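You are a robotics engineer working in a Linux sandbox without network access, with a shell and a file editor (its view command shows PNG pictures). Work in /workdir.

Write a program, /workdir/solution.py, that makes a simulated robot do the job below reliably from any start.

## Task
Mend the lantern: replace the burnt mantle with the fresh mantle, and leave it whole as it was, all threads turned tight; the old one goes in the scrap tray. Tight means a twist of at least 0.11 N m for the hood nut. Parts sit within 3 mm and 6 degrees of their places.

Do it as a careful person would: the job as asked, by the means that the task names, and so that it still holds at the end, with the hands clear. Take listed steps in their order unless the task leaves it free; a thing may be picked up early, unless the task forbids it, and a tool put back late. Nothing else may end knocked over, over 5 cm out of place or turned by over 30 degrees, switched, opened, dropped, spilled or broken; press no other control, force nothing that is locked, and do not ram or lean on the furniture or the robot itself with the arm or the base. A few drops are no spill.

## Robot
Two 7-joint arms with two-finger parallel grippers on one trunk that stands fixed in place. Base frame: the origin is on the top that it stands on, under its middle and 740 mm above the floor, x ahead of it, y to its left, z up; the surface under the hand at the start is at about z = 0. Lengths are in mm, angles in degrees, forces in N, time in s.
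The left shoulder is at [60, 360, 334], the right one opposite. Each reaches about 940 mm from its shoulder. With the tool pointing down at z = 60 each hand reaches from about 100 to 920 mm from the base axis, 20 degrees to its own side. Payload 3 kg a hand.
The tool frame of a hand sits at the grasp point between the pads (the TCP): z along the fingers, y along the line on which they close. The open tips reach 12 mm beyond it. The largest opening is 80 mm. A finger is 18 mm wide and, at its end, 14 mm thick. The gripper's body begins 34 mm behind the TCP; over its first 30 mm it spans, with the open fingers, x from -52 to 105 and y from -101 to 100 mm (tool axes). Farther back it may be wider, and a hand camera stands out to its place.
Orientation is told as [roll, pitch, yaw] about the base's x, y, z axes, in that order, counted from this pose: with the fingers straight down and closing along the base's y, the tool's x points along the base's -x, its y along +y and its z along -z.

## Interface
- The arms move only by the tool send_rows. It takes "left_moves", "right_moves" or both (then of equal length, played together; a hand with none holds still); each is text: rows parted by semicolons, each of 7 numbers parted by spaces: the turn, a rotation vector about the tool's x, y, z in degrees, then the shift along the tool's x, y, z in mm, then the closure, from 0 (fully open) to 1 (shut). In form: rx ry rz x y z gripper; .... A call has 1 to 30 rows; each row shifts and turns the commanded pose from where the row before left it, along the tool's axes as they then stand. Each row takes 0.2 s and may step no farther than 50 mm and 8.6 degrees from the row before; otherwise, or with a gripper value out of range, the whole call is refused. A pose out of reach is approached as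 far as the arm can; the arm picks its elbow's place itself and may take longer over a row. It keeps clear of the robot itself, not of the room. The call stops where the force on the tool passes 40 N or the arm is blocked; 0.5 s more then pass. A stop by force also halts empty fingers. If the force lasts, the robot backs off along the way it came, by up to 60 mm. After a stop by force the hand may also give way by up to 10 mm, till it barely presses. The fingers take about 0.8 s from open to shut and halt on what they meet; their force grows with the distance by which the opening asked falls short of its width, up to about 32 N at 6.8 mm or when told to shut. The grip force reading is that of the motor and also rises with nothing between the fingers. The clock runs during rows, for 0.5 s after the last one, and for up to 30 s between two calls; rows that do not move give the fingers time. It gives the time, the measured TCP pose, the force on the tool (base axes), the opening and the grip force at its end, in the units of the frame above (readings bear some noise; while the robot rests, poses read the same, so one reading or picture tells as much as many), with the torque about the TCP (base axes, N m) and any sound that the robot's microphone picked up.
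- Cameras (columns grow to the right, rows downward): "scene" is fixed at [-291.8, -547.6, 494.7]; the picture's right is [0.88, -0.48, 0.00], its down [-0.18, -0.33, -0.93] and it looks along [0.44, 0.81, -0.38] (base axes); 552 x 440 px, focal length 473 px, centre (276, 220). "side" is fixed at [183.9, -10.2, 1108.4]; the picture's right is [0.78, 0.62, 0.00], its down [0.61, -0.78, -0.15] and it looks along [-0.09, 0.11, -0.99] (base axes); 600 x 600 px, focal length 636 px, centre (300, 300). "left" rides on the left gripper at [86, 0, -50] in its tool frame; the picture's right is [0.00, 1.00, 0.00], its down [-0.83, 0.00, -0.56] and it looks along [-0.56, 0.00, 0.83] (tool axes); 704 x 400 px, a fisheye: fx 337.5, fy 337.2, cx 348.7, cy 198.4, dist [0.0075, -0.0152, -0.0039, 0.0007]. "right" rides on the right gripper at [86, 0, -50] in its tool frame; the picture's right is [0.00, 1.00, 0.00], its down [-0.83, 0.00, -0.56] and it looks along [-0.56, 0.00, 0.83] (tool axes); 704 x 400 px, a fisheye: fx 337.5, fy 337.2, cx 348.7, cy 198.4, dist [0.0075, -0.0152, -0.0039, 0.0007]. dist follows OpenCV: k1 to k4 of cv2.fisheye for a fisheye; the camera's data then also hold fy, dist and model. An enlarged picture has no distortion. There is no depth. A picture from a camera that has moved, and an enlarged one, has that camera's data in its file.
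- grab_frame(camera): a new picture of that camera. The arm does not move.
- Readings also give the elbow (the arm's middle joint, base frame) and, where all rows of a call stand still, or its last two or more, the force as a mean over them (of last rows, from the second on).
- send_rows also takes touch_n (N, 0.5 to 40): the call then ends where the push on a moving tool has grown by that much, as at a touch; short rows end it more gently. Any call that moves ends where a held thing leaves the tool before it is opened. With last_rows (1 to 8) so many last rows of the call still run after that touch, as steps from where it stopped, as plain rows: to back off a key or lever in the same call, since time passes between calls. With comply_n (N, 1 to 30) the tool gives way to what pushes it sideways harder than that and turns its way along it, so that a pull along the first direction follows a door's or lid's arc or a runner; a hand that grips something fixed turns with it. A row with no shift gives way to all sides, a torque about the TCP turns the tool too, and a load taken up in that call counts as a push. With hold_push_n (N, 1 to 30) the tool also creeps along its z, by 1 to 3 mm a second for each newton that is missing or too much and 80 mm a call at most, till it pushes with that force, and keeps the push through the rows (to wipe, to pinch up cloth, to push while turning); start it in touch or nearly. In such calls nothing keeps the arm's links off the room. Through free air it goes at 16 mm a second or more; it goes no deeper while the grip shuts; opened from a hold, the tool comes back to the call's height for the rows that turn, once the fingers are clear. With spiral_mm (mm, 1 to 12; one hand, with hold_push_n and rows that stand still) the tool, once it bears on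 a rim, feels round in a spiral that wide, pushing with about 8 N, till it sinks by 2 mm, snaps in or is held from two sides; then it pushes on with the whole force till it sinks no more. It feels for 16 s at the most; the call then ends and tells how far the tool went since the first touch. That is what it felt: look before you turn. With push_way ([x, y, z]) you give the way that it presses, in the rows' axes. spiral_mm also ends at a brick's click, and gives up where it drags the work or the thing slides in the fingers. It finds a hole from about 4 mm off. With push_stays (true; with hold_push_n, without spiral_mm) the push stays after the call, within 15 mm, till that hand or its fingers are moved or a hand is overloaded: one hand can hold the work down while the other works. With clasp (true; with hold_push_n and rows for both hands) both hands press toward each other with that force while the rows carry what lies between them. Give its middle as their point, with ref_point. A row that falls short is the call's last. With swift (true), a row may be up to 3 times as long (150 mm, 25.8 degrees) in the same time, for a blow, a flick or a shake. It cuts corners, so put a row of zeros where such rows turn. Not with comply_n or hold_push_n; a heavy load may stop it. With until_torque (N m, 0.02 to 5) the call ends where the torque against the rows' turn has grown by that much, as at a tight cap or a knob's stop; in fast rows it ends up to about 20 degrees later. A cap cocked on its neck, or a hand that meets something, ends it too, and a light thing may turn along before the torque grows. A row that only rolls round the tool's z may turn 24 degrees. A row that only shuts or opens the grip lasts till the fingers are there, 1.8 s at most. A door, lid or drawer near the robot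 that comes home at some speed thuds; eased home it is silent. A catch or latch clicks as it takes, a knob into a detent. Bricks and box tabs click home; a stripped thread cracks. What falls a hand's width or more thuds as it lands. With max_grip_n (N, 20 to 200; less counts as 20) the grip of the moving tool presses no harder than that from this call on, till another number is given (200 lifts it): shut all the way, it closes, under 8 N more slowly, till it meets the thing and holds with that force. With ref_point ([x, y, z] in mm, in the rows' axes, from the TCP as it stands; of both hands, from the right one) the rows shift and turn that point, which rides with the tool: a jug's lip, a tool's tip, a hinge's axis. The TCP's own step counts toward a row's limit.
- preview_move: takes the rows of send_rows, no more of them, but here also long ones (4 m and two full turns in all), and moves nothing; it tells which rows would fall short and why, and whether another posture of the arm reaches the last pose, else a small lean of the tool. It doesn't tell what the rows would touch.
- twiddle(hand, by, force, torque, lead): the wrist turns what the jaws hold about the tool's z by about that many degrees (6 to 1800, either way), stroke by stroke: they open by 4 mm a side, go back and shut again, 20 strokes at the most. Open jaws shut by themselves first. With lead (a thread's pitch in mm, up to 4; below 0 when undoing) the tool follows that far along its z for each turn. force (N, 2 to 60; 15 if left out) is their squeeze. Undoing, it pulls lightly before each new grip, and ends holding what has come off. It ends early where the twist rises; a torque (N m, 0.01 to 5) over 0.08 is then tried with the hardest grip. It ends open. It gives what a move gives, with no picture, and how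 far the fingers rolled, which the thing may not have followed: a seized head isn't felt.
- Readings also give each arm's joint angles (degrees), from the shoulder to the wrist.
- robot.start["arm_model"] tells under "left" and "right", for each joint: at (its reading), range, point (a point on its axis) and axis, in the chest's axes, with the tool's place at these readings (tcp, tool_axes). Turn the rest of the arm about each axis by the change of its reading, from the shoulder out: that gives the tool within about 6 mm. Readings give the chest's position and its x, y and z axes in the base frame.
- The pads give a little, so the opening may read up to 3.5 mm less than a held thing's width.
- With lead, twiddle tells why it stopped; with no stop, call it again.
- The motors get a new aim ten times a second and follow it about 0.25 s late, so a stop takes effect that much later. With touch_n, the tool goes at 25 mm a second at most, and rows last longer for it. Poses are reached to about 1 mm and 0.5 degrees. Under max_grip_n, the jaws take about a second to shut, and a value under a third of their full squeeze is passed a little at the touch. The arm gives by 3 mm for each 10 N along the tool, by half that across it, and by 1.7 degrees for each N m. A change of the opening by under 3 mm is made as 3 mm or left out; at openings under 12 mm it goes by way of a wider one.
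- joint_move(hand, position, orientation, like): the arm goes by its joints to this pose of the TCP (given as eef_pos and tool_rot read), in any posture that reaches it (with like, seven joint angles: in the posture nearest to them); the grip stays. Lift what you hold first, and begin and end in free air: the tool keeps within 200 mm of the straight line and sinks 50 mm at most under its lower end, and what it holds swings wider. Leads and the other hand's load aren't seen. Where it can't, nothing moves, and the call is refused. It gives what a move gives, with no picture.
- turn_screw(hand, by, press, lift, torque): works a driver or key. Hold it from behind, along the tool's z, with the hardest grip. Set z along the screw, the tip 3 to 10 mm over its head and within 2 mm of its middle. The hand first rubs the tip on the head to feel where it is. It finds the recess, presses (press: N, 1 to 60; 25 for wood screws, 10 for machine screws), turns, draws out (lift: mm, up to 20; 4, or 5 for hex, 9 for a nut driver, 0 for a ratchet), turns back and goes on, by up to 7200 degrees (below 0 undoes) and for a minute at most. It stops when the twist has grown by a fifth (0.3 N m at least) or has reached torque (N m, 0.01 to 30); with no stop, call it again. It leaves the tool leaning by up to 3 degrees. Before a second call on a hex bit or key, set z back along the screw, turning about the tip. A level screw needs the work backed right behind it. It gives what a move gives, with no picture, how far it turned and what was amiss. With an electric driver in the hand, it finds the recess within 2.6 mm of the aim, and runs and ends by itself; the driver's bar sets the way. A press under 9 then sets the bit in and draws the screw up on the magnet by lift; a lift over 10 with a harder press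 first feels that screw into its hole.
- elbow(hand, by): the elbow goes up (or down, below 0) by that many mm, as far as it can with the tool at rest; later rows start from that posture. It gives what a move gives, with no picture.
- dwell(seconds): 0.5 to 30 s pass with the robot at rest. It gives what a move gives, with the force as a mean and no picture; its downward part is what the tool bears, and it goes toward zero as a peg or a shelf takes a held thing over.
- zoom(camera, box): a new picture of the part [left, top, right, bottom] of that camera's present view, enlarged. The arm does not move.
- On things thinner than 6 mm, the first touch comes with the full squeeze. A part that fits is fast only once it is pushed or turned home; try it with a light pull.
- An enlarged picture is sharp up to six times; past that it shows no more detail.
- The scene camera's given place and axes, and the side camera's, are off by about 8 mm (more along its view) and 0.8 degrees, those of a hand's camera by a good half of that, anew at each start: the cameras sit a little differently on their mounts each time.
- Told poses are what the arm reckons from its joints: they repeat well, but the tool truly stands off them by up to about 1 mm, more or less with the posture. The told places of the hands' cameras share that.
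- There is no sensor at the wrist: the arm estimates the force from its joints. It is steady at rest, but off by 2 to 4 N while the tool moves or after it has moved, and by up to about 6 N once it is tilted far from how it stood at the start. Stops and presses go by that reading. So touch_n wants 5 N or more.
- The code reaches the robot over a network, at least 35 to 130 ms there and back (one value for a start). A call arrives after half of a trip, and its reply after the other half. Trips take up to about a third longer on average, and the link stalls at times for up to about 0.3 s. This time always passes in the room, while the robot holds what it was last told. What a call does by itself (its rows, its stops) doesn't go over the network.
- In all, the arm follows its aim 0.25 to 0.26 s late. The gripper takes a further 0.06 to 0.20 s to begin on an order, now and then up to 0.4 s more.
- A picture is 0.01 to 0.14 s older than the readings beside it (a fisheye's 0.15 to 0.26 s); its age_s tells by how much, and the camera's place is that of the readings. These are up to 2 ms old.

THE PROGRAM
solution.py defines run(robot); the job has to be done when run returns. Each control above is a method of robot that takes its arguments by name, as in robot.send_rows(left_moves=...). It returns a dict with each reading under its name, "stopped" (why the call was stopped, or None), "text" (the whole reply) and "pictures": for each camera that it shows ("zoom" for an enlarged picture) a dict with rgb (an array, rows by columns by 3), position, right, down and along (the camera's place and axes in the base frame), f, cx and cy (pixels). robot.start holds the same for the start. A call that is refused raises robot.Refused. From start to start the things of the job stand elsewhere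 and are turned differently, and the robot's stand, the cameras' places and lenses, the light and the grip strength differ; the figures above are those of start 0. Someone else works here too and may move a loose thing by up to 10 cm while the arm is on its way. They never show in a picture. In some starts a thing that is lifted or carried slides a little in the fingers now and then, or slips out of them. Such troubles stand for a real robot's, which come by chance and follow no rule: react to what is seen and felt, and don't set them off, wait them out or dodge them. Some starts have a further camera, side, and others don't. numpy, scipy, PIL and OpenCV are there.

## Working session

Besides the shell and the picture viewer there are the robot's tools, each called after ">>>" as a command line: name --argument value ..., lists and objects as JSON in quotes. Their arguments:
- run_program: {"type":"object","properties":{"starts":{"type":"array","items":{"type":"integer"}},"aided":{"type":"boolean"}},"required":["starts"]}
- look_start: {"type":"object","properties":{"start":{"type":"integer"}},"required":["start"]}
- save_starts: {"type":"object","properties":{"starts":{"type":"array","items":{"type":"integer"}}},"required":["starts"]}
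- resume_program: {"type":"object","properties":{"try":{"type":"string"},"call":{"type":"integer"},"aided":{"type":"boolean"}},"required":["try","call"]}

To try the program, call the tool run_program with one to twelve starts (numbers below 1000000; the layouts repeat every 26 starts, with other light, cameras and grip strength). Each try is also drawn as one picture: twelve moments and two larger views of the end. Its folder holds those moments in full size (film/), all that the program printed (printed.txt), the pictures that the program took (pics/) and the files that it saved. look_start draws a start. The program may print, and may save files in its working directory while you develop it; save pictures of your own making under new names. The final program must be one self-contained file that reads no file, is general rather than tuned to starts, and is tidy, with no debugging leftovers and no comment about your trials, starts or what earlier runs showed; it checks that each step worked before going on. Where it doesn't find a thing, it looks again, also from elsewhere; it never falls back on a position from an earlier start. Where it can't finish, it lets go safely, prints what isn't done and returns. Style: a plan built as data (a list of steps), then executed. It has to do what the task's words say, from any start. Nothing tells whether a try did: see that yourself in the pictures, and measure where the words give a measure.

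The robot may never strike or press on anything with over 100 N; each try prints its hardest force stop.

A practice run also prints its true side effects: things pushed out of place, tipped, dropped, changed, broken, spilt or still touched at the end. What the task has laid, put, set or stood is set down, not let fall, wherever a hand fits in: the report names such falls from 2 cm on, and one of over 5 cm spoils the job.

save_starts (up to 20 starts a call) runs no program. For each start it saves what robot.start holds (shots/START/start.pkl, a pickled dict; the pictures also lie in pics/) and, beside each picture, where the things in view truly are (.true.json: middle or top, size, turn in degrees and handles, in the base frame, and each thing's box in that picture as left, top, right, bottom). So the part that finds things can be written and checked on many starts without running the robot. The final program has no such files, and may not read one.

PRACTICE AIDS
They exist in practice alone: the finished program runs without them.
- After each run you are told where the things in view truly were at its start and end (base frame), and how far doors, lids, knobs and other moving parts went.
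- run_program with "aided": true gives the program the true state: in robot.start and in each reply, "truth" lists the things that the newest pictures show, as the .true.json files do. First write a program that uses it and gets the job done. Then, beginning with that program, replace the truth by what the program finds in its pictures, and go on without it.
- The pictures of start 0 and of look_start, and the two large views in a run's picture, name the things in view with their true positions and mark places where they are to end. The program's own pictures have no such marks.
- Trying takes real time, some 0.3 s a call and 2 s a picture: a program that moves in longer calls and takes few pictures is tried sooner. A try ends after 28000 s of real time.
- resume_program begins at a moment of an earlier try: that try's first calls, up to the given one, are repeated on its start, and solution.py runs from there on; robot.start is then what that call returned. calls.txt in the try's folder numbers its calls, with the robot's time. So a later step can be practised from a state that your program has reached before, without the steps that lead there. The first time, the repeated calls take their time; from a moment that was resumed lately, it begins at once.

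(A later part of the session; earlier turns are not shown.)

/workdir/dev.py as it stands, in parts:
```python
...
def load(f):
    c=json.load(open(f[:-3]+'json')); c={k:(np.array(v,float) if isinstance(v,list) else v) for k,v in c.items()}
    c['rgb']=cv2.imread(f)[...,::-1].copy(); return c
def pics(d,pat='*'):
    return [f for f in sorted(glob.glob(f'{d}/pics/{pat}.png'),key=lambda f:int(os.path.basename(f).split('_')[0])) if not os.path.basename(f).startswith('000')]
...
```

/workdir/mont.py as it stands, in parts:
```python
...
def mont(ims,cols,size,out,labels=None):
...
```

```bash
cd /workdir; cat src/c_see.py src/d_things.py; cat dev.py; cat mont.py
```

```text
# ---------------------------------------------------------------------------- shapes and pictures

class Lathe:
    """A solid of revolution about z: closed (radius, height) sections, and the circles that show on it."""

    def __init__(self, sections, circles):
        self.sections = [np.array(section, float) for section in sections]
        self.circles = np.array(circles, float)
        corners = np.concatenate(self.sections + [self.circles])
        self.radius, self.height = corners.max(0)
        self.solid = np.zeros((int(self.height * 4) + 3, int(self.radius * 4) + 3), np.uint8)
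        for section in self.sections:
            cv2.fillPoly(self.solid, [np.round(section * 4 + [0, 1]).astype(np.int32)], 1)
        self.solid = cv2.erode(self.solid, np.ones((3, 3)))

    def topped(self, other, height):
        lift = [0, height]
        return Lathe(self.sections + [section + lift for section in other.sections],
                     np.r_[self.circles, other.circles + lift])

    def outline(self, eye):
        """Points and directions of the edges that are seen from `eye`."""
        points, directions = [], []
        for radius, height in self.circles:
            angles = np.linspace(0, 360, int(16 + 1.5 * radius), endpoint=False)
            points.append(radius * compass(angles) + height * UP)
            directions.append(compass(angles + 90))
        for section in self.sections:
            for a, b in zip(section, np.roll(section, -1, 0)):
                (outward, upward), count = unit(b - a), int(norm(b - a) / 3)
                across = upward * np.hypot(*eye[:2])
                grazing = upward * a[0] + outward * (eye[2] - a[1])
                if count and min(a[0], b[0]) > 0 and abs(grazing) < abs(across):
                    for side in (-1, 1):
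                        radial = compass(heading_of(eye) + side * np.degrees(np.arccos(grazing / across)))
                        along = a + np.outer((np.arange(count) + 0.5) / count, b - a)
                        points.append(along @ [radial, UP])
                        directions.append(np.tile(outward * radial + upward * UP, (count, 1)))
        points, directions = np.concatenate(points), np.concatenate(directions)
        rays = points[:, None] + unit(eye - points)[:, None] * np.arange(1, 1.2 * self.height + self.radius, 1.5)[:, None]
        cells = [rays[..., 2] * 4 + 1, norm(rays[..., :2]) * 4]
        seen = ~ndimage.map_coordinates(self.solid, cells, order=0).any(1)
        return points[seen], directions[seen]


class Slab:
    """A box that is known by the edges round its top."""

    def __init__(self, length, width, height):
        self.half, self.height = np.array([length, width]) / 2, height
        self.radius = norm(self.half)

    def outline(self, eye):
        corners = np.c_[self.half * [[1, 1], [-1, 1], [-1, -1], [1, -1]], np.full(4, self.height)]
        sides = np.roll(corners, -1, 0) - corners
        points = corners[:, None] + np.linspace(0.1, 0.9, 20)[:, None] * sides[:, None]
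        return points.reshape(-1, 3), np.repeat(unit(sides), 20, 0)


class View:
    """A picture, with its camera's told place corrected by `mount`."""

    def __init__(self, picture, mount):
        self.picture = picture
        self.told = Pose(np.array(picture["position"], float),
                         np.array([picture["right"], picture["down"], picture["along"]], float).T)
        self.camera = self.told @ mount
        self.rgb = np.asarray(picture["rgb"], np.float32)
        self.size = np.array(self.rgb.shape[1::-1])
        self.edge_maps = {}

    def project(self, points):
        picture, local = self.picture, self.camera.local(points)
        off_axis = np.maximum(norm(local[..., :2]), 1e-9)
        if picture.get("model") == "fisheye":
            angle = np.arctan2(off_axis, local[..., 2])
            reach = angle * np.polyval([*picture["dist"][::-1], 1], np.minimum(angle, 1.4) ** 2)
        else:
            reach = off_axis / np.maximum(local[..., 2], 1)
        focal = np.array([picture["f"], picture.get("fy", picture["f"])])
        return local[..., :2] * (reach / off_axis)[..., None] * focal + [picture["cx"], picture["cy"]]

    def pixels_per_mm(self, point):
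        return norm(np.diff(self.project(point + np.outer([0, 1], self.camera.frame[:, 0])), axis=0))[0]

    def shows(self, pixels):
        return ((pixels > 1) & (pixels < self.size - 2)).all(-1)

    def edges(self, blur):
        """Edge strength, evened out for contrast, along twice the gradient's angle."""
        blur = round(max(blur, 1.0), 1)
        if blur not in self.edge_maps:
            smooth = cv2.GaussianBlur(self.rgb, (0, 0), blur)
            dx, dy = (cv2.Sobel(smooth, cv2.CV_32F, *order) * (blur / 8) for order in ((1, 0), (0, 1)))
            xx, yy, xy = (dx * dx).sum(2), (dy * dy).sum(2), (dx * dy).sum(2)
            energy = xx + yy
            level = 0.5 * energy + 1.5 * cv2.GaussianBlur(energy, (0, 0), 2 * blur) + 2 * np.median(energy) + 0.5
            self.edge_maps[blur] = np.dstack([(xx - yy) / level, 2 * xy / level])
        return self.edge_maps[blur]

    def agreement(self, outline, poses, blur):
        """How well the picture's edges bear out an outline at each pose, from about 0 to 1."""
        points, directions = outline
        pixels = self.project(poses.carry(points))
        along = unit(self.project(poses.carry(points + 0.1 * directions)) - pixels)
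        edges = sample(self.edges(blur * self.pixels_per_mm(poses.place.mean(0))), pixels)
        fit = edges[..., 0] * (along[..., 1] ** 2 - along[..., 0] ** 2) - edges[..., 1] * 2 * along.prod(-1)
        shown = self.shows(pixels)
        return (fit * shown).sum(1) / np.maximum(shown.sum(1), 0.7 * len(points))

    @cached_property
    def table(self):
        """Which pixels show the bare table: the big smooth grey regions above the fingers."""
        light = np.log(cv2.GaussianBlur(self.rgb, (0, 0), 1.5) + 8)
        tint = light - light.mean(2, keepdims=True)
        slope = np.hypot(*(cv2.Sobel(light, cv2.CV_32F, *order) / 8 for order in ((1, 0), (0, 1)))).max(2)
        plain = (slope < 0.016) & (norm(tint) < 0.2)
        plain[int(0.68 * len(plain)):] = False
        labels, _ = ndimage.label(ndimage.binary_opening(plain, np.ones((5, 5))))
        areas = np.bincount(labels.ravel())
        areas[0] = 0
        return ndimage.binary_dilation((areas > 0.3 * areas.max())[labels], iterations=3)

    @cached_property
    def colours(self):
        """Redness, blueness and brightness of each pixel against the table's grey, as logarithms."""
        light = np.log(cv2.GaussianBlur(self.rgb, (0, 0), 1.0) + 8)
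        red, green, blue = np.moveaxis(light - np.median(light[self.table], 0), 2, 0)
        return np.dstack([red - green, blue - green, (red + green + blue) / 3])


def sample(image, pixels):
    return cv2.remap(image, pixels.astype(np.float32), None, cv2.INTER_LINEAR)


def slide(view, shape, pose, reach, step):
    """The best of the level shifts of a pose, with its score."""
    span = np.arange(-(reach // step), reach // step + 1) * step
    shifts = grid(span, span, [0])
    scores = view.agreement(shape.outline(pose.local(view.camera.place)), pose.shifted(shifts), 0.6 * step)
    return pose.shifted(shifts[np.argmax(scores)]), scores.max()


def refine(view, shape, pose, freedom, axes=np.eye(3), blurs=(1.0, 0.5, 0.25)):
    """The pose nearby that fits best, with its score.

    `freedom` tells how far it may well be off: along the three `axes`, then about them."""
    random, start = np.random.default_rng(0), pose
    middle = Pose(start.place + start.axis * shape.height / 2, axes)

    def nudged(steps):
        return middle @ Pose(steps[..., :3], turn(steps[..., 3:])) @ middle.undone() @ start

    mean, spread = np.zeros(6), 0.5 * np.eye(6)
    for blur in blurs:
        outline = shape.outline(pose.local(view.camera.place))
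        for _ in range(7):
            trials = random.multivariate_normal(mean, spread, 100)
            scores = view.agreement(outline, nudged(trials * freedom), blur) - 0.003 * (trials ** 2).sum(1)
            best = trials[np.argsort(-scores)[:14]]
            spread = 0.35 * spread + 0.65 * (best - mean).T @ (best - mean) / len(best)
            mean = best.mean(0)
        pose, spread = nudged(mean * freedom), 2.5 * spread
    return pose, view.agreement(outline, nudged(mean[None] * freedom), blurs[-1])[0]


NUT = Lathe([[(3.2, 0), (8, 0), (8, 4), (12.1, 4), (12.1, 13.3), (11.4, 14), (3.2, 14)]],
            [(12.1, 4), (11.4, 14), (3.2, 14)])
HOOD = Lathe([[(3.5, 0), (32, 0), (32, 2.5), (17, 10), (17, 21.3), (16.3, 22), (3.5, 22)]],
             [(32, 0), (32, 2.5), (17, 10), (16.3, 22), (3.5, 22)])
GUARD = Lathe([[(27, 0), (30, 0), (30, 8), (27, 8)], [(27, 47), (30, 47), (30, 58), (27, 58)]],
              [(27, 0), (30, 0), (30, 8), (27, 8), (27, 47), (30, 47), (30, 58), (27, 58)])
GLOBE = Lathe([], [(21, 0), (24, 0), (21, 55), (24, 55)])
MANTLE = Lathe([[(4.75, 0), (8.5, 0), (8.5, 5.5), (10.8, 8), (12.2, 14), (12.2, 24), (10.8, 30), (8.5, 32.5),
                 (8.5, 38), (4.75, 38)]], [(4.75, 0), (7.8, 0), (7.8, 38), (4.75, 38)])
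BASE = Lathe([[(0, 8), (55, 8), (55, 65), (45, 85), (15, 100), (12, 124), (34.5, 124), (34.5, 134), (30.5, 134), (30.5, 129),
               (19.7, 129), (19.7, 136), (8, 136), (8, 140), (4, 140), (4, 184), (3, 184), (3, 224), (2, 225), (0, 225)]],
             [(34.5, 134), (30.5, 134), (19.7, 136), (8, 140), (4, 184), (2, 225)])
import json,glob,cv2,numpy as np,os,pickle
def load(f):
    c=json.load(open(f[:-3]+'json')); c={k:(np.array(v,float) if isinstance(v,list) else v) for k,v in c.items()}
    c['rgb']=cv2.imread(f)[...,::-1].copy(); return c
def pics(d,pat='*'):
    return [f for f in sorted(glob.glob(f'{d}/pics/{pat}.png'),key=lambda f:int(os.path.basename(f).split('_')[0])) if not os.path.basename(f).startswith('000')]
def source():
    g={}
    exec(compile(''.join(open(f).read() for f in sorted(glob.glob('/workdir/src/*.py'))),'sol','exec'),g); return g
def draw(view,shape,pose,scale=1.,gain=1.6,col=(0,0,255),im=None):
    if im is None: im=cv2.resize(np.clip(view.rgb[...,::-1]*gain,0,255).astype('u1'),None,fx=scale,fy=scale,interpolation=cv2.INTER_CUBIC)
    p,d=shape.outline(pose.local(view.camera.place))
    for u in view.project(pose.carry(p)):
        cv2.circle(im,tuple(int(x) for x in np.clip(((u+.5)*scale-.5)*8,-1e6,1e6)),10,col,-1,cv2.LINE_AA,3)
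    return im
import pickle,sys,cv2,numpy as np
def mont(ims,cols,size,out,labels=None):
    rows=(len(ims)+cols-1)//cols
    W,H=size
    o=np.zeros((rows*H,cols*W,3),np.uint8)
    for i,im in enumerate(ims):
        s=min(W/im.shape[1],H/im.shape[0])
        r=cv2.resize(im,None,fx=s,fy=s,interpolation=cv2.INTER_AREA if s<1 else cv2.INTER_CUBIC)[:H,:W].copy()
        if labels: cv2.putText(r,str(labels[i]),(5,20),0,0.7,(0,255,255),2)
        o[i//cols*H:i//cols*H+r.shape[0],i%cols*W:i%cols*W+r.shape[1]]=r
    cv2.imwrite(out,o)
if __name__=='__main__':
    cam=sys.argv[1]; ss=[int(x) for x in sys.argv[2:]]
    ims=[pickle.load(open(f'shots/{s}/start.pkl','rb'))['pictures'][cam]['rgb'][...,::-1] for s in ss]
    mont(ims,3,(600,600) if cam=='side' else (552,440),f'v/m_{cam}_{ss[0]}.png',ss)
```

```bash
cd /workdir; cat lib0.py; cat solution.py | tail -80
```

```text
import numpy as np, cv2, pickle, time
from scipy.spatial.transform import Rotation as Rot
R0=np.diag([-1.,1,-1])
def unit(v):
    v=np.asarray(v,float); return v/np.linalg.norm(v)
def rpy2R(a): return Rot.from_euler('xyz',a,degrees=True).as_matrix()@R0
def R2rpy(R): return Rot.from_matrix(R@R0).as_euler('xyz',degrees=True)
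def rotv(v): return Rot.from_rotvec(v,degrees=True).as_matrix()
def toolR(head,tilt):
    """camera side of the hand faces heading (deg); fingers lean by tilt toward heading"""
    return rotv([0,0,head-180])@rotv([0,tilt,0])@R0
CAMP=np.array([86,0,-50.]); CAMR=np.array([[0,1,0],[-0.826,0,-0.5636],[-0.5636,0,0.826]]).T
class Arm:
    def __init__(s,st,h):
        m=st['arm_model'][h]; s.h=h
        c=np.array(st['chest position']); s.at=np.array(m['at']); s.rng=np.array(m['range'])
        s.P=np.array(m['point'])+c; s.A=np.array([unit(a) for a in m['axis']]); s.tcp=np.array(m['tcp'])+c
        s.R=Rot.from_matrix(np.array(m['tool_axes']).T).as_matrix()
    def fk(s,q):
        R=np.eye(3);t=np.zeros(3);P=[];A=[]
        for i in range(7):
            P.append(R@s.P[i]+t);A.append(R@s.A[i])
            r=rotv(s.A[i]*(q[i]-s.at[i])); t=t+R@(s.P[i]-r@s.P[i]); R=R@r
        return R@s.tcp+t,R@s.R,np.array(P),np.array(A)
    def ik(s,p,R,q0,n=60):
        q=np.array(q0,float); mid=s.rng.mean(1); half=(s.rng[:,1]-s.rng[:,0])/2
        for k in range(n):
            t,r,P,A=s.fk(q)
            e=np.r_[(p-t)/300,Rot.from_matrix(R@r.T).as_rotvec()]
            if np.abs(e).max()<1e-3 and k>n//2: break
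            J=np.r_[np.cross(A,t-P).T/300,A.T]
            Ji=J.T@np.linalg.inv(J@J.T+1e-3*np.eye(6))
            g=-((q-mid)/half)**5*0.3*(k<n//2)
            d=Ji@e+(np.eye(7)-Ji@J)@g
            d*=min(1,0.4/np.abs(d).max())
            q=np.clip(q+np.degrees(d),s.rng[:,0]+3,s.rng[:,1]-3)
        return q,np.abs(e).max()<3e-3
class Bot:
    def __init__(s,robot):
        s.r=robot; s.o=robot.start; s.arm={h:Arm(robot.start,h) for h in('left','right')} if 'arm_model' in robot.start else None
        s.grip={h:1-s.o[h+'_grip_width']/80 if s.o[h+'_finger_force']<5 else 1 for h in('left','right')}
        s.grip={h:float(np.clip(v,0,1)) for h,v in s.grip.items()}
    def pose(s,h): return np.array(s.o[h+'_eef_pos']),rpy2R(s.o[h+'_tool_rot'])
    def q(s,h): return np.array(s.o[h+'_joint angles'])
    def say(s,h,tag):
        o=s.o
        extra=[l for l in o['text'].split('\n') if not l.startswith(('left_','right_','chest','time','left joints','right joints'))]
        print(f"{tag:14s} t={o['time']} p={o[h+'_eef_pos']} r={o[h+'_tool_rot']} F={o[h+'_force']} M={o[h+'_moment']} w={o[h+'_grip_width']} g={o[h+'_finger_force']} q={o[h+'_joint angles']}",o['stopped'],extra)
    def rows(s,h,p,R,step=30,turn=6):
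        p0,r0=s.pose(h)
        rv=Rot.from_matrix(r0.T@R).as_rotvec(degrees=True)
        n=int(max(1,np.ceil(np.linalg.norm(p-p0)/step),np.ceil(np.linalg.norm(rv)/turn)))
        out=[];r=r0
        for i in range(n):
            out.append(list(rv/n)+list(r.T@(p-p0)/n)+[s.grip[h]]); r=r@rotv(rv/n)
        return out
    def send(s,h,rows,**k):
        for i in range(0,len(rows),30):
            s.o=s.r.send_rows(**{h+'_moves':';'.join(' '.join('%.3f'%v for v in r) for r in rows[i:i+30])},**k)
            if 'out of reach' in s.o['text']:
                s.say(h,'SHORT'); raise RuntimeError('short')
            if s.o['stopped']: break
    def line(s,h,p,R=None,step=30,turn=6,tag='line',**k):
        p=np.array(p,float)
        s.send(h,s.rows(h,p,s.pose(h)[1] if R is None else R,step,turn),**k); s.say(h,tag+str(np.round(p,1).tolist()))
    def jaw(s,h,w,**k):
        s.grip[h]=float(np.clip(1-w/80,0,1)); s.send(h,[[0]*6+[s.grip[h]]],**k); s.say(h,'jaw')
    def jm(s,h,p,R,tag='jm',q0=None):
        p=np.array(p,float)
        q,ok=s.arm[h].ik(p,R,s.q(h) if q0 is None else q0)
        try:
            s.o=s.r.joint_move(hand=h,position=[float(v) for v in p],orientation=[float(v) for v in R2rpy(R)],like=[float(v) for v in q])
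            s.say(h,tag); print('     like',np.round(q,1),ok); return True
        except s.r.Refused as e:
            print('refused',tag,e,np.round(q),ok); raise
    def look(s,h,eye,target,flip=False,**k):
        al=unit(np.array(target,float)-eye); right=unit(np.cross(al,[0,0,1.]))*(-1 if flip else 1)
        C=np.array([right,np.cross(al,right),al]).T
        R=C@np.linalg.inv(CAMR); R=Rot.from_matrix(R).as_matrix()
        return s.jm(h,np.array(eye,float)-R@CAMP,R,**k)
    def grab(s,c): return s.r.grab_frame(camera=c)['pictures'][c]
    def campose(s,h):
        p,R=s.pose(h)
        C=R@CAMR
        return dict(s.r.start['pictures'].get(h,FISH),position=p+R@CAMP,right=C[:,0],down=C[:,1],along=C[:,2])
    def zoom(s,c,p,rad):
        cam=s.campose(c) if c in('left','right') else s.r.start['pictures'][c]
        u,v=proj(cam,p); r=max(cam['f']*rad/np.linalg.norm(np.array(p)-cam['position']),20)
        H,W=(400,704) if c in('left','right') else cam['rgb'].shape[:2]
        box=[int(np.clip(x,0,m)) for x,m in((u-r,W),(v-r,H),(u+r,W),(v+r,H))]
        try:
            o=s.r.zoom(camera=c,box=box); print('zoom',c,box,o['text'][:60],o['pictures']['zoom']['rgb'].shape); return o['pictures']['zoom']
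        except s.r.Refused as e: print('zoom refused',box,e)
FISH=dict(f=337.5,fy=337.2,cx=348.7,cy=198.4,dist=[0.0075,-0.0152,-0.0039,0.0007],model='fisheye')
def proj(c,p):
    d=np.asarray(p,float)-c['position']; x,y,z=d@c['right'],d@c['down'],d@c['along']
    if c.get('model')=='fisheye':
        r=np.hypot(x,y)+1e-9; th=np.arctan2(r,z); k=c['dist']; td=th*(1+k[0]*th**2+k[1]*th**4+k[2]*th**6+k[3]*th**8)
        return c['cx']+c['f']*td*x/r,c['cy']+c['fy']*td*y/r
    return c['cx']+c['f']*x/z,c['cy']+c['f']*y/z
def tr(b,cam='side',names=None):
    o=b.r.grab_frame(camera=cam)
    print('   TRUTH',[(t['name'],t.get('centre'),t['yaw'],t.get('tilt')) for t in o['truth'] if t['name'] not in('leaflet','scrap tray inside') and (names is None or any(n in t['name'] for n in names))])
def where(b,name):
    for cam in('side','scene','right'):
        for t in b.r.grab_frame(camera=cam)['truth']:
            if t['name']==name: return np.array(t['centre'][:2]+[0.])
        balls += [(5, flange - s * self.frame[:, 2], 52) for s in (50, 95, 135)]
        self.ball_link, self.ball_centre, self.ball_size = (np.array(column) for column in zip(*balls))

    def links(self, postures):
        """How each link is turned and shifted from where the model has it."""
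        spin, shift = np.eye(3), np.zeros(3)
        spins, shifts = [], []
        for point, axis, angle in zip(self.points, self.axes, (postures - self.zero).T):
            step = turn(np.outer(angle, axis))
            shift = shift + apply(spin, point - step @ point)
            spin = spin @ step
            spins.append(spin)
            shifts.append(shift)
        return np.stack(spins, 1), np.stack(shifts, 1)

    def tool(self, postures):
        spins, shifts = self.links(postures)
        return spins[:, 6] @ self.tcp + shifts[:, 6], spins[:, 6] @ self.frame

    def balls(self, postures):
        spins, shifts = self.links(postures)
        return apply(spins[:, self.ball_link], self.ball_centre) + shifts[:, self.ball_link]

    def follow(self, postures, places, frames, rounds=5):
        """Least joint motion to the tool poses; gives the postures and which of them got there."""
        for _ in range(rounds):
            spins, shifts = self.links(postures)
            tcp = spins[:, 6] @ self.tcp + shifts[:, 6]
            miss = np.c_[(places - tcp) / 300, np.radians(turn_vector(frames @ inverse(spins[:, 6] @ self.frame)))]
            axes = apply(spins, self.axes)
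            arms = tcp[:, None] - apply(spins, self.points) - shifts
            jacobian = np.concatenate([np.cross(axes, arms) / 300, axes], 2)
            step = apply(jacobian, np.linalg.solve(inverse(jacobian) @ jacobian + 1e-3 * np.eye(6), miss[..., None])[..., 0])
            step /= np.maximum(1, np.abs(step).max(1) / 0.4)[:, None]
            postures = np.clip(postures + np.degrees(step), self.low, self.high)
        return postures, norm(miss) < 0.004

    def reach(self, places, frames):
        """Several postures for each tool pose; gives them and the pose that each belongs to."""
        seeds = grid(range(len(places)), (-50, -20, 0, 20, 50), (-130, 40))
        index = seeds[:, 0].astype(int)
        postures = np.tile([0.0, -10, 0, 125, 0, 60, 0], (len(seeds), 1))
        postures[:, 0] = heading_of(places[index] - self.base) * self.axes[0, 2] - seeds[:, 1]
        postures[:, 2], postures[:, 6] = seeds[:, 1], seeds[:, 2]
        postures, there = self.follow(postures, places[index], frames[index], 24)
        return postures[there], index[there]

    def slack(self, postures):
        """Degrees left to the nearest joint limit; a stretched elbow counts as a limit."""
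        to_limit = np.minimum(postures - self.low, self.high - postures).min(1)
        return np.minimum(to_limit, postures[:, 3] - 38)


def run(robot):
    st=robot.start; arms={h:Arm(st,h) for h in SIDES}; o=st
    def go(h,q):
        nonlocal o
        p,R=arms[h].tool(q[None])
        rpy=Rotation.from_matrix(R[0]@FINGERS_DOWN).as_euler('xyz',degrees=True)
        try:
            o=robot.joint_move(hand=h,position=p[0].tolist(),orientation=rpy.tolist(),like=q.tolist())
        except robot.Refused as e: print('refused',e); return
        print(h,o['time'],o[h+'_eef_pos'],o[h+'_joint angles'],np.round(q),o['stopped'])
    def to(h,p,hd,t):
        a=arms[h]; q,i=a.reach(np.array([p],float),tool_frame(np.array([hd]),np.array([t])))
        if not len(q): print('no ik',p,hd,t); return
        k=np.argmax(np.minimum(a.slack(q),25)-0.1*np.abs(q[:,2])-0.05*np.abs(q-o[h+'_joint angles']).max(1)); go(h,q[k])
    T={}
    def grab(h):
        r=robot.grab_frame(camera=h)
        for t in r['truth']: T[t['name']]=t
    first='left' if abs(st['left_eef_pos'][1])<abs(st['right_eef_pos'][1]) else 'right'
    second='right' if first=='left' else 'left'
    go(second,REST)
    for h in (first,second):
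        s=SIDES[h]
        for p,hd,t in (((230,-50*s,440),180,30),((400,40*s,440),180,20),((380,340*s,440),180,25)):
            to(h,p,hd,t); grab(h)
        if h==first: go(h,REST)
    import json; json.dump(T,open('truth.json','w'))
```

```bash
cd /workdir; cat shots/0/pics/000_side.true.json | head -c 3000; echo; ls shots/0 shots/0/pics; cat t2.py; cat t3.py; cat log.sh; cat runs/018_start0/truth.json | head -c 2500
```

```text
{"time_s": 0.0, "things": [{"name": "fresh mantle", "centre": [82.0, 239.0, 19.0], "size": [25.0, 24.0, 38.0], "yaw": 140.0, "tilt": 0, "foot_top_z": [0.0, 38.0], "box": [338, 240, 353, 255]}, {"name": "lantern globe", "centre": [190.0, 50.0, 157.0], "size": [48.0, 47.0, 55.0], "yaw": -90.0, "tilt": 0, "foot_top_z": [129.0, 184.0]}, {"name": "globe guard", "centre": [190.0, 50.0, 158.0], "size": [60.0, 59.0, 58.0], "yaw": -90.0, "tilt": 0, "foot_top_z": [129.0, 187.0]}, {"name": "lantern hood", "centre": [190.0, 50.0, 198.0], "size": [64.0, 64.0, 22.0], "yaw": -90.0, "tilt": 0, "foot_top_z": [187.0, 209.0], "box": [310, 344, 354, 388]}, {"name": "hood nut", "centre": [190.0, 50.0, 216.0], "size": [25.0, 25.0, 14.0], "yaw": -90.0, "tilt": 0, "foot_top_z": [209.0, 223.0], "box": [324, 355, 342, 374]}, {"name": "burnt mantle", "centre": [190.0, 50.0, 159.0], "size": [25.0, 24.0, 38.0], "yaw": -90.0, "tilt": 0, "foot_top_z": [140.0, 178.0]}, {"name": "scrap tray inside", "top": [176.0, -145.0, 4.0], "size": [100.0, 80.0], "yaw": -67.0}, {"name": "leaflet", "centre": [403.0, 430.0, 133.0], "size": [420.0, 193.0, 265.0], "yaw": -77.0, "tilt": 0, "foot_top_z": [0.0, 265.0], "box": [457, 149, 600, 408]}]}
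shots/0:
pics
start.pkl

shots/0/pics:
000_left.json
000_left.png
000_left.true.json
000_right.json
000_right.png
000_right.true.json
000_scene.json
000_scene.png
000_scene.true.json
000_side.json
000_side.png
000_side.true.json
from dev import *
from mont import mont
import time
globals().update(source())
I=Pose(np.zeros(3),np.eye(3))
def fit(f,shape,z,p=None):
    a,b=f.split('/'); v=View(load(f'runs/{a}_start1/pics/{b}_zoom.png'),I); t=time.time()
    if p is None:
        c=v.picture; d=v.camera.frame@np.array([(352-c['cx'])/c['f'],(352-c['cy'])/c['f'],1]); p=v.camera.place+d*(z+shape.height/2-v.camera.place[2])/d[2]
    pose=upright([p[0],p[1],z])
    pose,s0=slide(v,shape,pose,16,2)
    pose,s=refine(v,shape,pose,np.array([2,2,4,0,0,0]))
    print(f,pose.place.round(1),round(s0,2),round(s,2),round(v.pixels_per_mm(pose.place),1),'%.1fs'%(time.time()-t))
    return draw(v,shape,pose)[::-1,::-1]
if __name__=='__main__':
    L=(190,50)
    ims=[fit('009/041',NUT,241,L),fit('009/050',NUT,0),fit('009/053',BASE.topped(HOOD,187),0,L),fit('009/059',HOOD,242,L),fit('009/067',HOOD,0),fit('009/071',BASE.topped(GUARD,129),0,L),
    fit('010/089',GUARD,0),fit('010/107',GLOBE,0),fit('010/110',BASE.topped(MANTLE,140),0,L),fit('012/146',MANTLE,242,L),fit('012/164',GLOBE,243,L),fit('012/182',GUARD,239,L)]
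    mont(ims,4,(500,500),'v/a.png')
from dev import *
from mont import mont
globals().update(source())
I=Pose(np.zeros(3),np.eye(3))
ims=[];C={}
for d in sorted(glob.glob('runs/018*')):
    T=json.load(open(d+'/truth.json'))
    for i,f in enumerate(pics(d)):
        v=View(load(f),I); im=np.clip(v.rgb[...,::-1]*1.4,0,255).astype('u1'); im[v.table]=im[v.table]*[1.3,0.6,0.6]
        if (i==1 and len(ims)<12) or (i==0 and d[-1] in '49') or (i==2 and d[-1] in '4') : ims.append(im)
        if i not in(0,3): continue
        for n,k,dz,r in(('fresh mantle','fresh mantle',10,10),('tray','scrap tray inside',0,25),('block','mantle block',0,20),('nut','hood nut',7,8),('hood','lantern hood',-5,28)):
            if k not in T: continue
            p=np.array(T[k].get('centre') or T[k]['top'])+[0,0,dz]
            px=v.project(p+r*compass(np.arange(0,360,10.)))
            c=sample(v.colours,px[None])[0]; C.setdefault(n,[]).append(c[np.argsort(-c[:,2])[:12]].mean(0) if 'mantle' in n else np.median(c,0))
for n,c in C.items(): c=np.array(c); print(n,len(c),np.median(c,0).round(2),c.min(0).round(2),c.max(0).round(2))
mont(ims,3,(634,360),'v/a.png')
#!/bin/bash
d=${1:-$(ls -d runs/* | tail -1)}; echo $d; cut -c1-${W:-330} $d/printed.txt | grep -v '^zoom\|^     like' | sed 's/ M=\[[^]]*\]//; s/None \[\]//' | sed "${Q:-s/ q=\[[^]]*\]//}"
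{"fresh mantle": {"name": "fresh mantle", "centre": [82.0, 239.0, 19.0], "size": [25.0, 24.0, 38.0], "yaw": 140.0, "tilt": 0, "foot_top_z": [0.0, 38.0]}, "lantern globe": {"name": "lantern globe", "centre": [190.0, 50.0, 157.0], "size": [48.0, 47.0, 55.0], "yaw": -90.0, "tilt": 0, "foot_top_z": [129.0, 184.0]}, "globe guard": {"name": "globe guard", "centre": [190.0, 50.0, 158.0], "size": [60.0, 59.0, 58.0], "yaw": -90.0, "tilt": 0, "foot_top_z": [129.0, 187.0]}, "lantern hood": {"name": "lantern hood", "centre": [190.0, 50.0, 198.0], "size": [64.0, 64.0, 22.0], "yaw": -90.0, "tilt": 0, "foot_top_z": [187.0, 209.0]}, "hood nut": {"name": "hood nut", "centre": [190.0, 50.0, 216.0], "size": [25.0, 25.0, 14.0], "yaw": -90.0, "tilt": 0, "foot_top_z": [209.0, 223.0]}, "burnt mantle": {"name": "burnt mantle", "centre": [190.0, 50.0, 159.0], "size": [25.0, 24.0, 38.0], "yaw": -90.0, "tilt": 0, "foot_top_z": [140.0, 178.0]}, "scrap tray inside": {"name": "scrap tray inside", "top": [176.0, -145.0, 4.0], "size": [100.0, 80.0], "yaw": -67.0}, "lantern base": {"name": "lantern base", "centre": [209.0, 50.0, 113.0], "size": [168.0, 146.0, 225.0], "yaw": -90.0, "tilt": 0, "foot_top_z": [0.0, 225.0]}, "leaflet": {"name": "leaflet", "centre": [403.0, 430.0, 133.0], "size": [420.0, 193.0, 265.0], "yaw": -77.0, "tilt": 0, "foot_top_z": [0.0, 265.0]}, "scrap tray": {"name": "scrap tray", "centre": [176.0, -145.0, 15.0], "size": [110.0, 90.0, 30.0], "yaw": -67.0, "tilt": 0, "foot_top_z": [0.0, 30.0]}}
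```

View /workdir/start0/pics/000_scene.png

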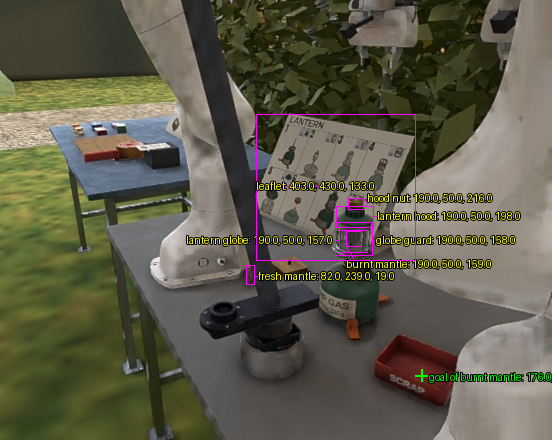

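View /workdir/start0/pics/000_side.png

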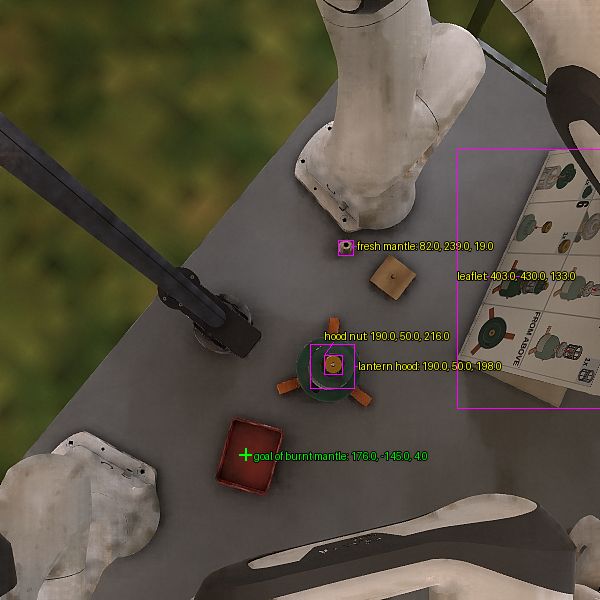

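```bash
cd /workdir; cat > lay.py <<'E'
import json,glob,pickle,numpy as np
def layout(s):
    T={}
    for f in sorted(glob.glob(f'/workdir/shots/{s}/pics/*.true.json')):
        for t in json.load(open(f))['things']: T[t['name']]=t
    try: T.update(json.load(open(f'/workdir/runs/018_start{s}/truth.json')))
    except Exception: pass
    return T
if __name__=='__main__':
    for s in range(26):
        T=layout(s); st=pickle.load(open(f'shots/{s}/start.pkl','rb'))
        def g(n):
            t=T.get(n)
            if not t: return '-'
            c=t.get('centre') or t['top']
            return '(%d,%d,%d y%d t%d)'%(*c,t['yaw'],t.get('tilt',0))
        print(s,'L',g('hood nut'),'M',g('fresh mantle'),'T',g('scrap tray inside'),'B',g('mantle block'),'F',g('leaflet'),'hands',np.round(st['left_eef_pos']).astype(int),np.round(st['right_eef_pos']).astype(int))
E
python3 lay.py
```

```text
0 L (190,50,216 y-90 t0) M (82,239,19 y140 t0) T (176,-145,4 y-67 t0) B - F (403,430,133 y-77 t0) hands [477 352 424] [485 -27 438]
1 L (190,50,216 y-90 t0) M (223,303,19 y158 t0) T (241,-202,4 y-79 t0) B - F (556,349,133 y-79 t0) hands [448 352 432] [524 -96 427]
2 L (190,150,216 y-90 t0) M (205,295,12 y-25 t90) T (182,-43,4 y-96 t0) B (224,347,13 y-114 t0) F (473,413,133 y-105 t0) hands [384 518 390] [485   2 429]
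3 L (190,50,216 y-90 t0) M (233,333,19 y-22 t0) T (75,-184,4 y-102 t0) B - F (494,376,133 y-98 t0) hands [442 334 474] [407 -51 453]
4 L (170,113,216 y-135 t0) M (124,184,19 y54 t0) T (93,-116,4 y-145 t0) B (304,262,13 y-135 t0) F (549,77,133 y-132 t0) hands [377 573 445] [484  38 407]
5 L (160,-100,216 y90 t0) M (217,-249,19 y-59 t0) T (164,156,4 y64 t0) B - F - hands [484 -36 402] [ 345 -501  415]
6 L (240,-150,216 y-90 t0) M (223,131,19 y150 t0) T (242,-403,4 y-54 t0) B (230,50,13 y-90 t0) F (559,19,133 y-79 t0) hands [485 -21 487] [ 414 -451  405]
7 L (190,150,216 y-90 t0) M (90,174,19 y-29 t0) T (207,-72,4 y-54 t0) B - F (458,515,133 y-97 t0) hands [344 439 486] [530  24 470]
8 L (110,-150,216 y90 t0) M (199,-296,31 y-108 t0) T (171,101,4 y119 t0) B - F - hands [408 -44 450] [ 461 -509  435]
9 L (160,-200,216 y90 t0) M (228,-469,19 y72 t0) T (136,2,4 y88 t0) B - F - hands [484 -41 442] [ 347 -411  470]
10 L (190,-150,216 y-90 t0) M (139,139,19 y123 t0) T (282,-407,4 y-58 t0) B (180,50,13 y-90 t0) F (559,97,133 y-93 t0) hands [483 -48 418] [ 345 -501  389]
11 L (190,50,216 y-90 t0) M (249,262,19 y-177 t0) T (200,-231,4 y-65 t0) B - F (452,374,133 y-98 t0) hands [468 372 456] [ 644 -105  459]
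12 L (140,0,216 y-90 t0) M (153,254,19 y-5 t0) T (20,-195,4 y-110 t0) B - F (552,199,133 y-91 t0) hands [584 232 461] [ 452 -360  389]
13 L (190,50,216 y-90 t0) M (289,180,19 y94 t0) T (281,-178,4 y-106 t0) B - F (580,280,133 y-96 t0) hands [534 302 454] [476 -90 460]
14 L (160,0,216 y90 t0) M (243,-217,19 y-72 t0) T (185,201,4 y104 t0) B - F - hands [484 175 480] [ 694 -360  390]
15 L (190,-50,216 y-90 t0) M (232,66,19 y-45 t0) T (265,-231,4 y-99 t0) B - F (551,234,133 y-82 t0) hands [529  38 394] [ 393 -285  408]
16 L (190,150,216 y-90 t0) M (188,304,19 y-175 t0) T (171,-72,4 y-119 t0) B - F (445,446,133 y-98 t0) hands [394 437 458] [552  16 388]
17 L (190,50,216 y-90 t0) M (209,302,19 y-16 t0) T (211,-204,4 y-65 t0) B - F (540,210,133 y-81 t0) hands [420 304 400] [ 661 -167  384]
18 L (240,200,216 y-90 t0) M (299,343,19 y46 t0) T (143,-46,4 y-54 t0) B (230,400,13 y-90 t0) F (440,604,133 y-101 t0) hands [390 491 410] [484  31 384]
19 L (254,170,216 y45 t0) M (164,35,12 y-34 t90) T (409,302,4 y34 t0) B - F - hands [370 562 487] [483  47 396]
20 L (240,-150,216 y-90 t0) M (163,80,19 y17 t0) T (262,-330,4 y-120 t0) B - F (581,114,133 y-85 t0) hands [477 -89 415] [ 339 -518  386]
21 L (190,150,216 y-90 t0) M (230,273,19 y-39 t0) T (161,-96,4 y-58 t0) B - F (467,426,133 y-95 t0) hands [322 479 488] [485   6 447]
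22 L (160,-100,216 y90 t0) M (128,-215,19 y-42 t0) T (159,93,4 y70 t0) B - F - hands [482 -60 408] [ 460 -484  392]
23 L (240,-200,216 y-90 t0) M (153,-96,19 y123 t0) T (305,-433,4 y-60 t0) B - F (567,12,133 y-82 t0) hands [551 -22 397] [ 413 -477  406]
24 L (240,200,216 y-90 t0) M (276,337,19 y143 t0) T (134,-41,4 y-64 t0) B - F (502,506,133 y-86 t0) hands [441 544 391] [477  87 382]
25 L (160,-100,216 y90 t0) M (333,-167,12 y176 t90) T (169,85,4 y79 t0) B - F - hands [406 -58 475] [ 457 -480  442]
```

```bash
cd /workdir; python3 - <<'E'
import pickle,json
st=pickle.load(open('shots/0/start.pkl','rb'))
print(st.keys()); print(json.dumps(st['arm_model']['right'])); print({k:v for k,v in st['pictures']['right'].items() if k!='rgb'})
E
ls runs/018_start0 runs/018_start0/pics; cat runs/018_start0/calls.txt | cut -c1-200
```

```text
dict_keys(['stopped', 'text', 'time', 'left_eef_pos', 'left_tool_rot', 'left_force', 'left_moment', 'left_grip_width', 'left_finger_force', 'left_joint angles', 'left_elbow', 'right_eef_pos', 'right_tool_rot', 'right_force', 'right_moment', 'right_grip_width', 'right_finger_force', 'right_joint angles', 'right_elbow', 'chest position', 'chest axes', 'pictures', 'arm_model'])
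{"at": [33.26, -4.26, 4.64, 107.86, 0.35, 76.37, 37.89], "range": [[-164.0, 164.0], [-99.0, 99.0], [-164.0, 164.0], [6.0, 174.0], [-164.0, 164.0], [-33.0, 179.0], [-209.0, 119.0]], "point": [[60.0, -360.0, 0.0], [60.0, -360.0, 0.0], [40.4, -372.9, 315.2], [105.3, -322.3, 321.3], [415.2, -81.3, 311.1], [415.2, -81.3, 311.1], [484.8, -27.3, 204.1]], "axis": [[0.0, 0.0, 1.0], [-0.5485, 0.8362, 0.0], [-0.0621, -0.0407, 0.9972], [-0.6141, 0.7892, -0.006], [0.7679, 0.5957, -0.2354], [-0.613, 0.7901, -0.0001], [0.0003, 0.0001, -1.0]], "slides": [false, false, false, false, false, false, false], "tcp": [484.8, -27.3, 104.1], "tool_axes": [[-1.0, 0.0015, -0.0003], [0.0015, 1.0, 0.0001], [0.0003, 0.0001, -1.0]]}
{'position': array([398.7, -28.3, 488.8]), 'right': array([2.e-03, 1.e+00, 3.e-04]), 'down': array([ 0.8261, -0.0019,  0.5636]), 'along': array([ 0.5636, -0.0009, -0.8261]), 'f': 337.5, 'cx': 348.7, 'cy': 198.4, 'fy': 337.2, 'dist': array([ 0.0075, -0.0152, -0.0039,  0.0007]), 'model': 'fisheye', 'age_s': 0.194}
runs/018_start0:
calls.txt
film
film.png
pics
printed.txt
solution.py
truth.json

runs/018_start0/pics:
000_left.json
000_left.png
000_right.json
000_right.png
000_scene.json
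000_scene.png
000_side.json
000_side.png
003_right.json
003_right.png
006_right.json
006_right.png
008_right.json
008_right.png
012_left.json
012_left.png
014_left.json
014_left.png
016_left.json
016_left.png
1 1.9 s joint_move
2 3.5 s joint_move
3 3.6 s grab_frame
4 5.8 s joint_move
5 5.8 s grab_frame
6 8.5 s joint_move
7 8.6 s grab_frame
8 10.5 s joint_move
9 13.6 s joint_move
10 13.6 s grab_frame
11 15.6 s joint_move
12 15.7 s grab_frame
13 18.0 s joint_move
14 18.1 s grab_frame
```

```bash
cd /workdir; python3 - <<'E'
from dev import *
from mont import mont
ims=[]
for s in (0,2,4,8,9,12):
    P=pics(f'runs/018_start{s}')
    ims+= [np.clip(cv2.imread(P[0])*1.4,0,255).astype('u1')[::-1,::-1]]
mont(ims,2,(704,400),'v/a.png',[0,2,4,8,9,12])
E
python3 t2.py; cp v/a.png v/b.png; python3 - <<'E'
import os; os.chdir('/workdir')
import sys; sys.path.insert(0,'/workdir')
from dev import *
from mont import mont
ims=[]
for s in (0,2,4,8,9,12):
    P=pics(f'runs/018_start{s}')
    ims+= [np.clip(cv2.imread(P[0])*1.4,0,255).astype('u1')]
mont(ims,2,(704,400),'v/a.png',[0,2,4,8,9,12])
E
```

```text
009/041 [193.5  56.1 244. ] 0.13 0.15 8.2 0.8s
009/050 [ 328.2 -122.1    4.2] 0.61 0.67 9.8 0.9s
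009/053 [190.1  55.1   1.4] 0.39 0.43 3.6 0.5s
009/059 [189.6  54.4 243.9] 0.37 0.51 6.8 0.7s
009/067 [329.2 -24.6   1.4] 0.54 0.6 7.1 0.7s
009/071 [190.2  55.   -3.5] 0.33 0.44 3.1 0.6s
010/089 [433.6 -94.   -4.2] 0.43 0.55 4.6 0.6s
010/107 [429.5  35.3  -4.3] 0.5 0.58 5.0 0.5s
010/110 [190.6  55.4   2.8] 0.37 0.48 3.4 0.5s
012/146 [189.   54.8 239.7] 0.54 0.64 7.5 0.6s
012/164 [190.5  55.9 240.1] 0.24 0.47 5.1 0.5s
012/182 [190.2  54.8 236.1] 0.38 0.55 5.0 0.6s
```

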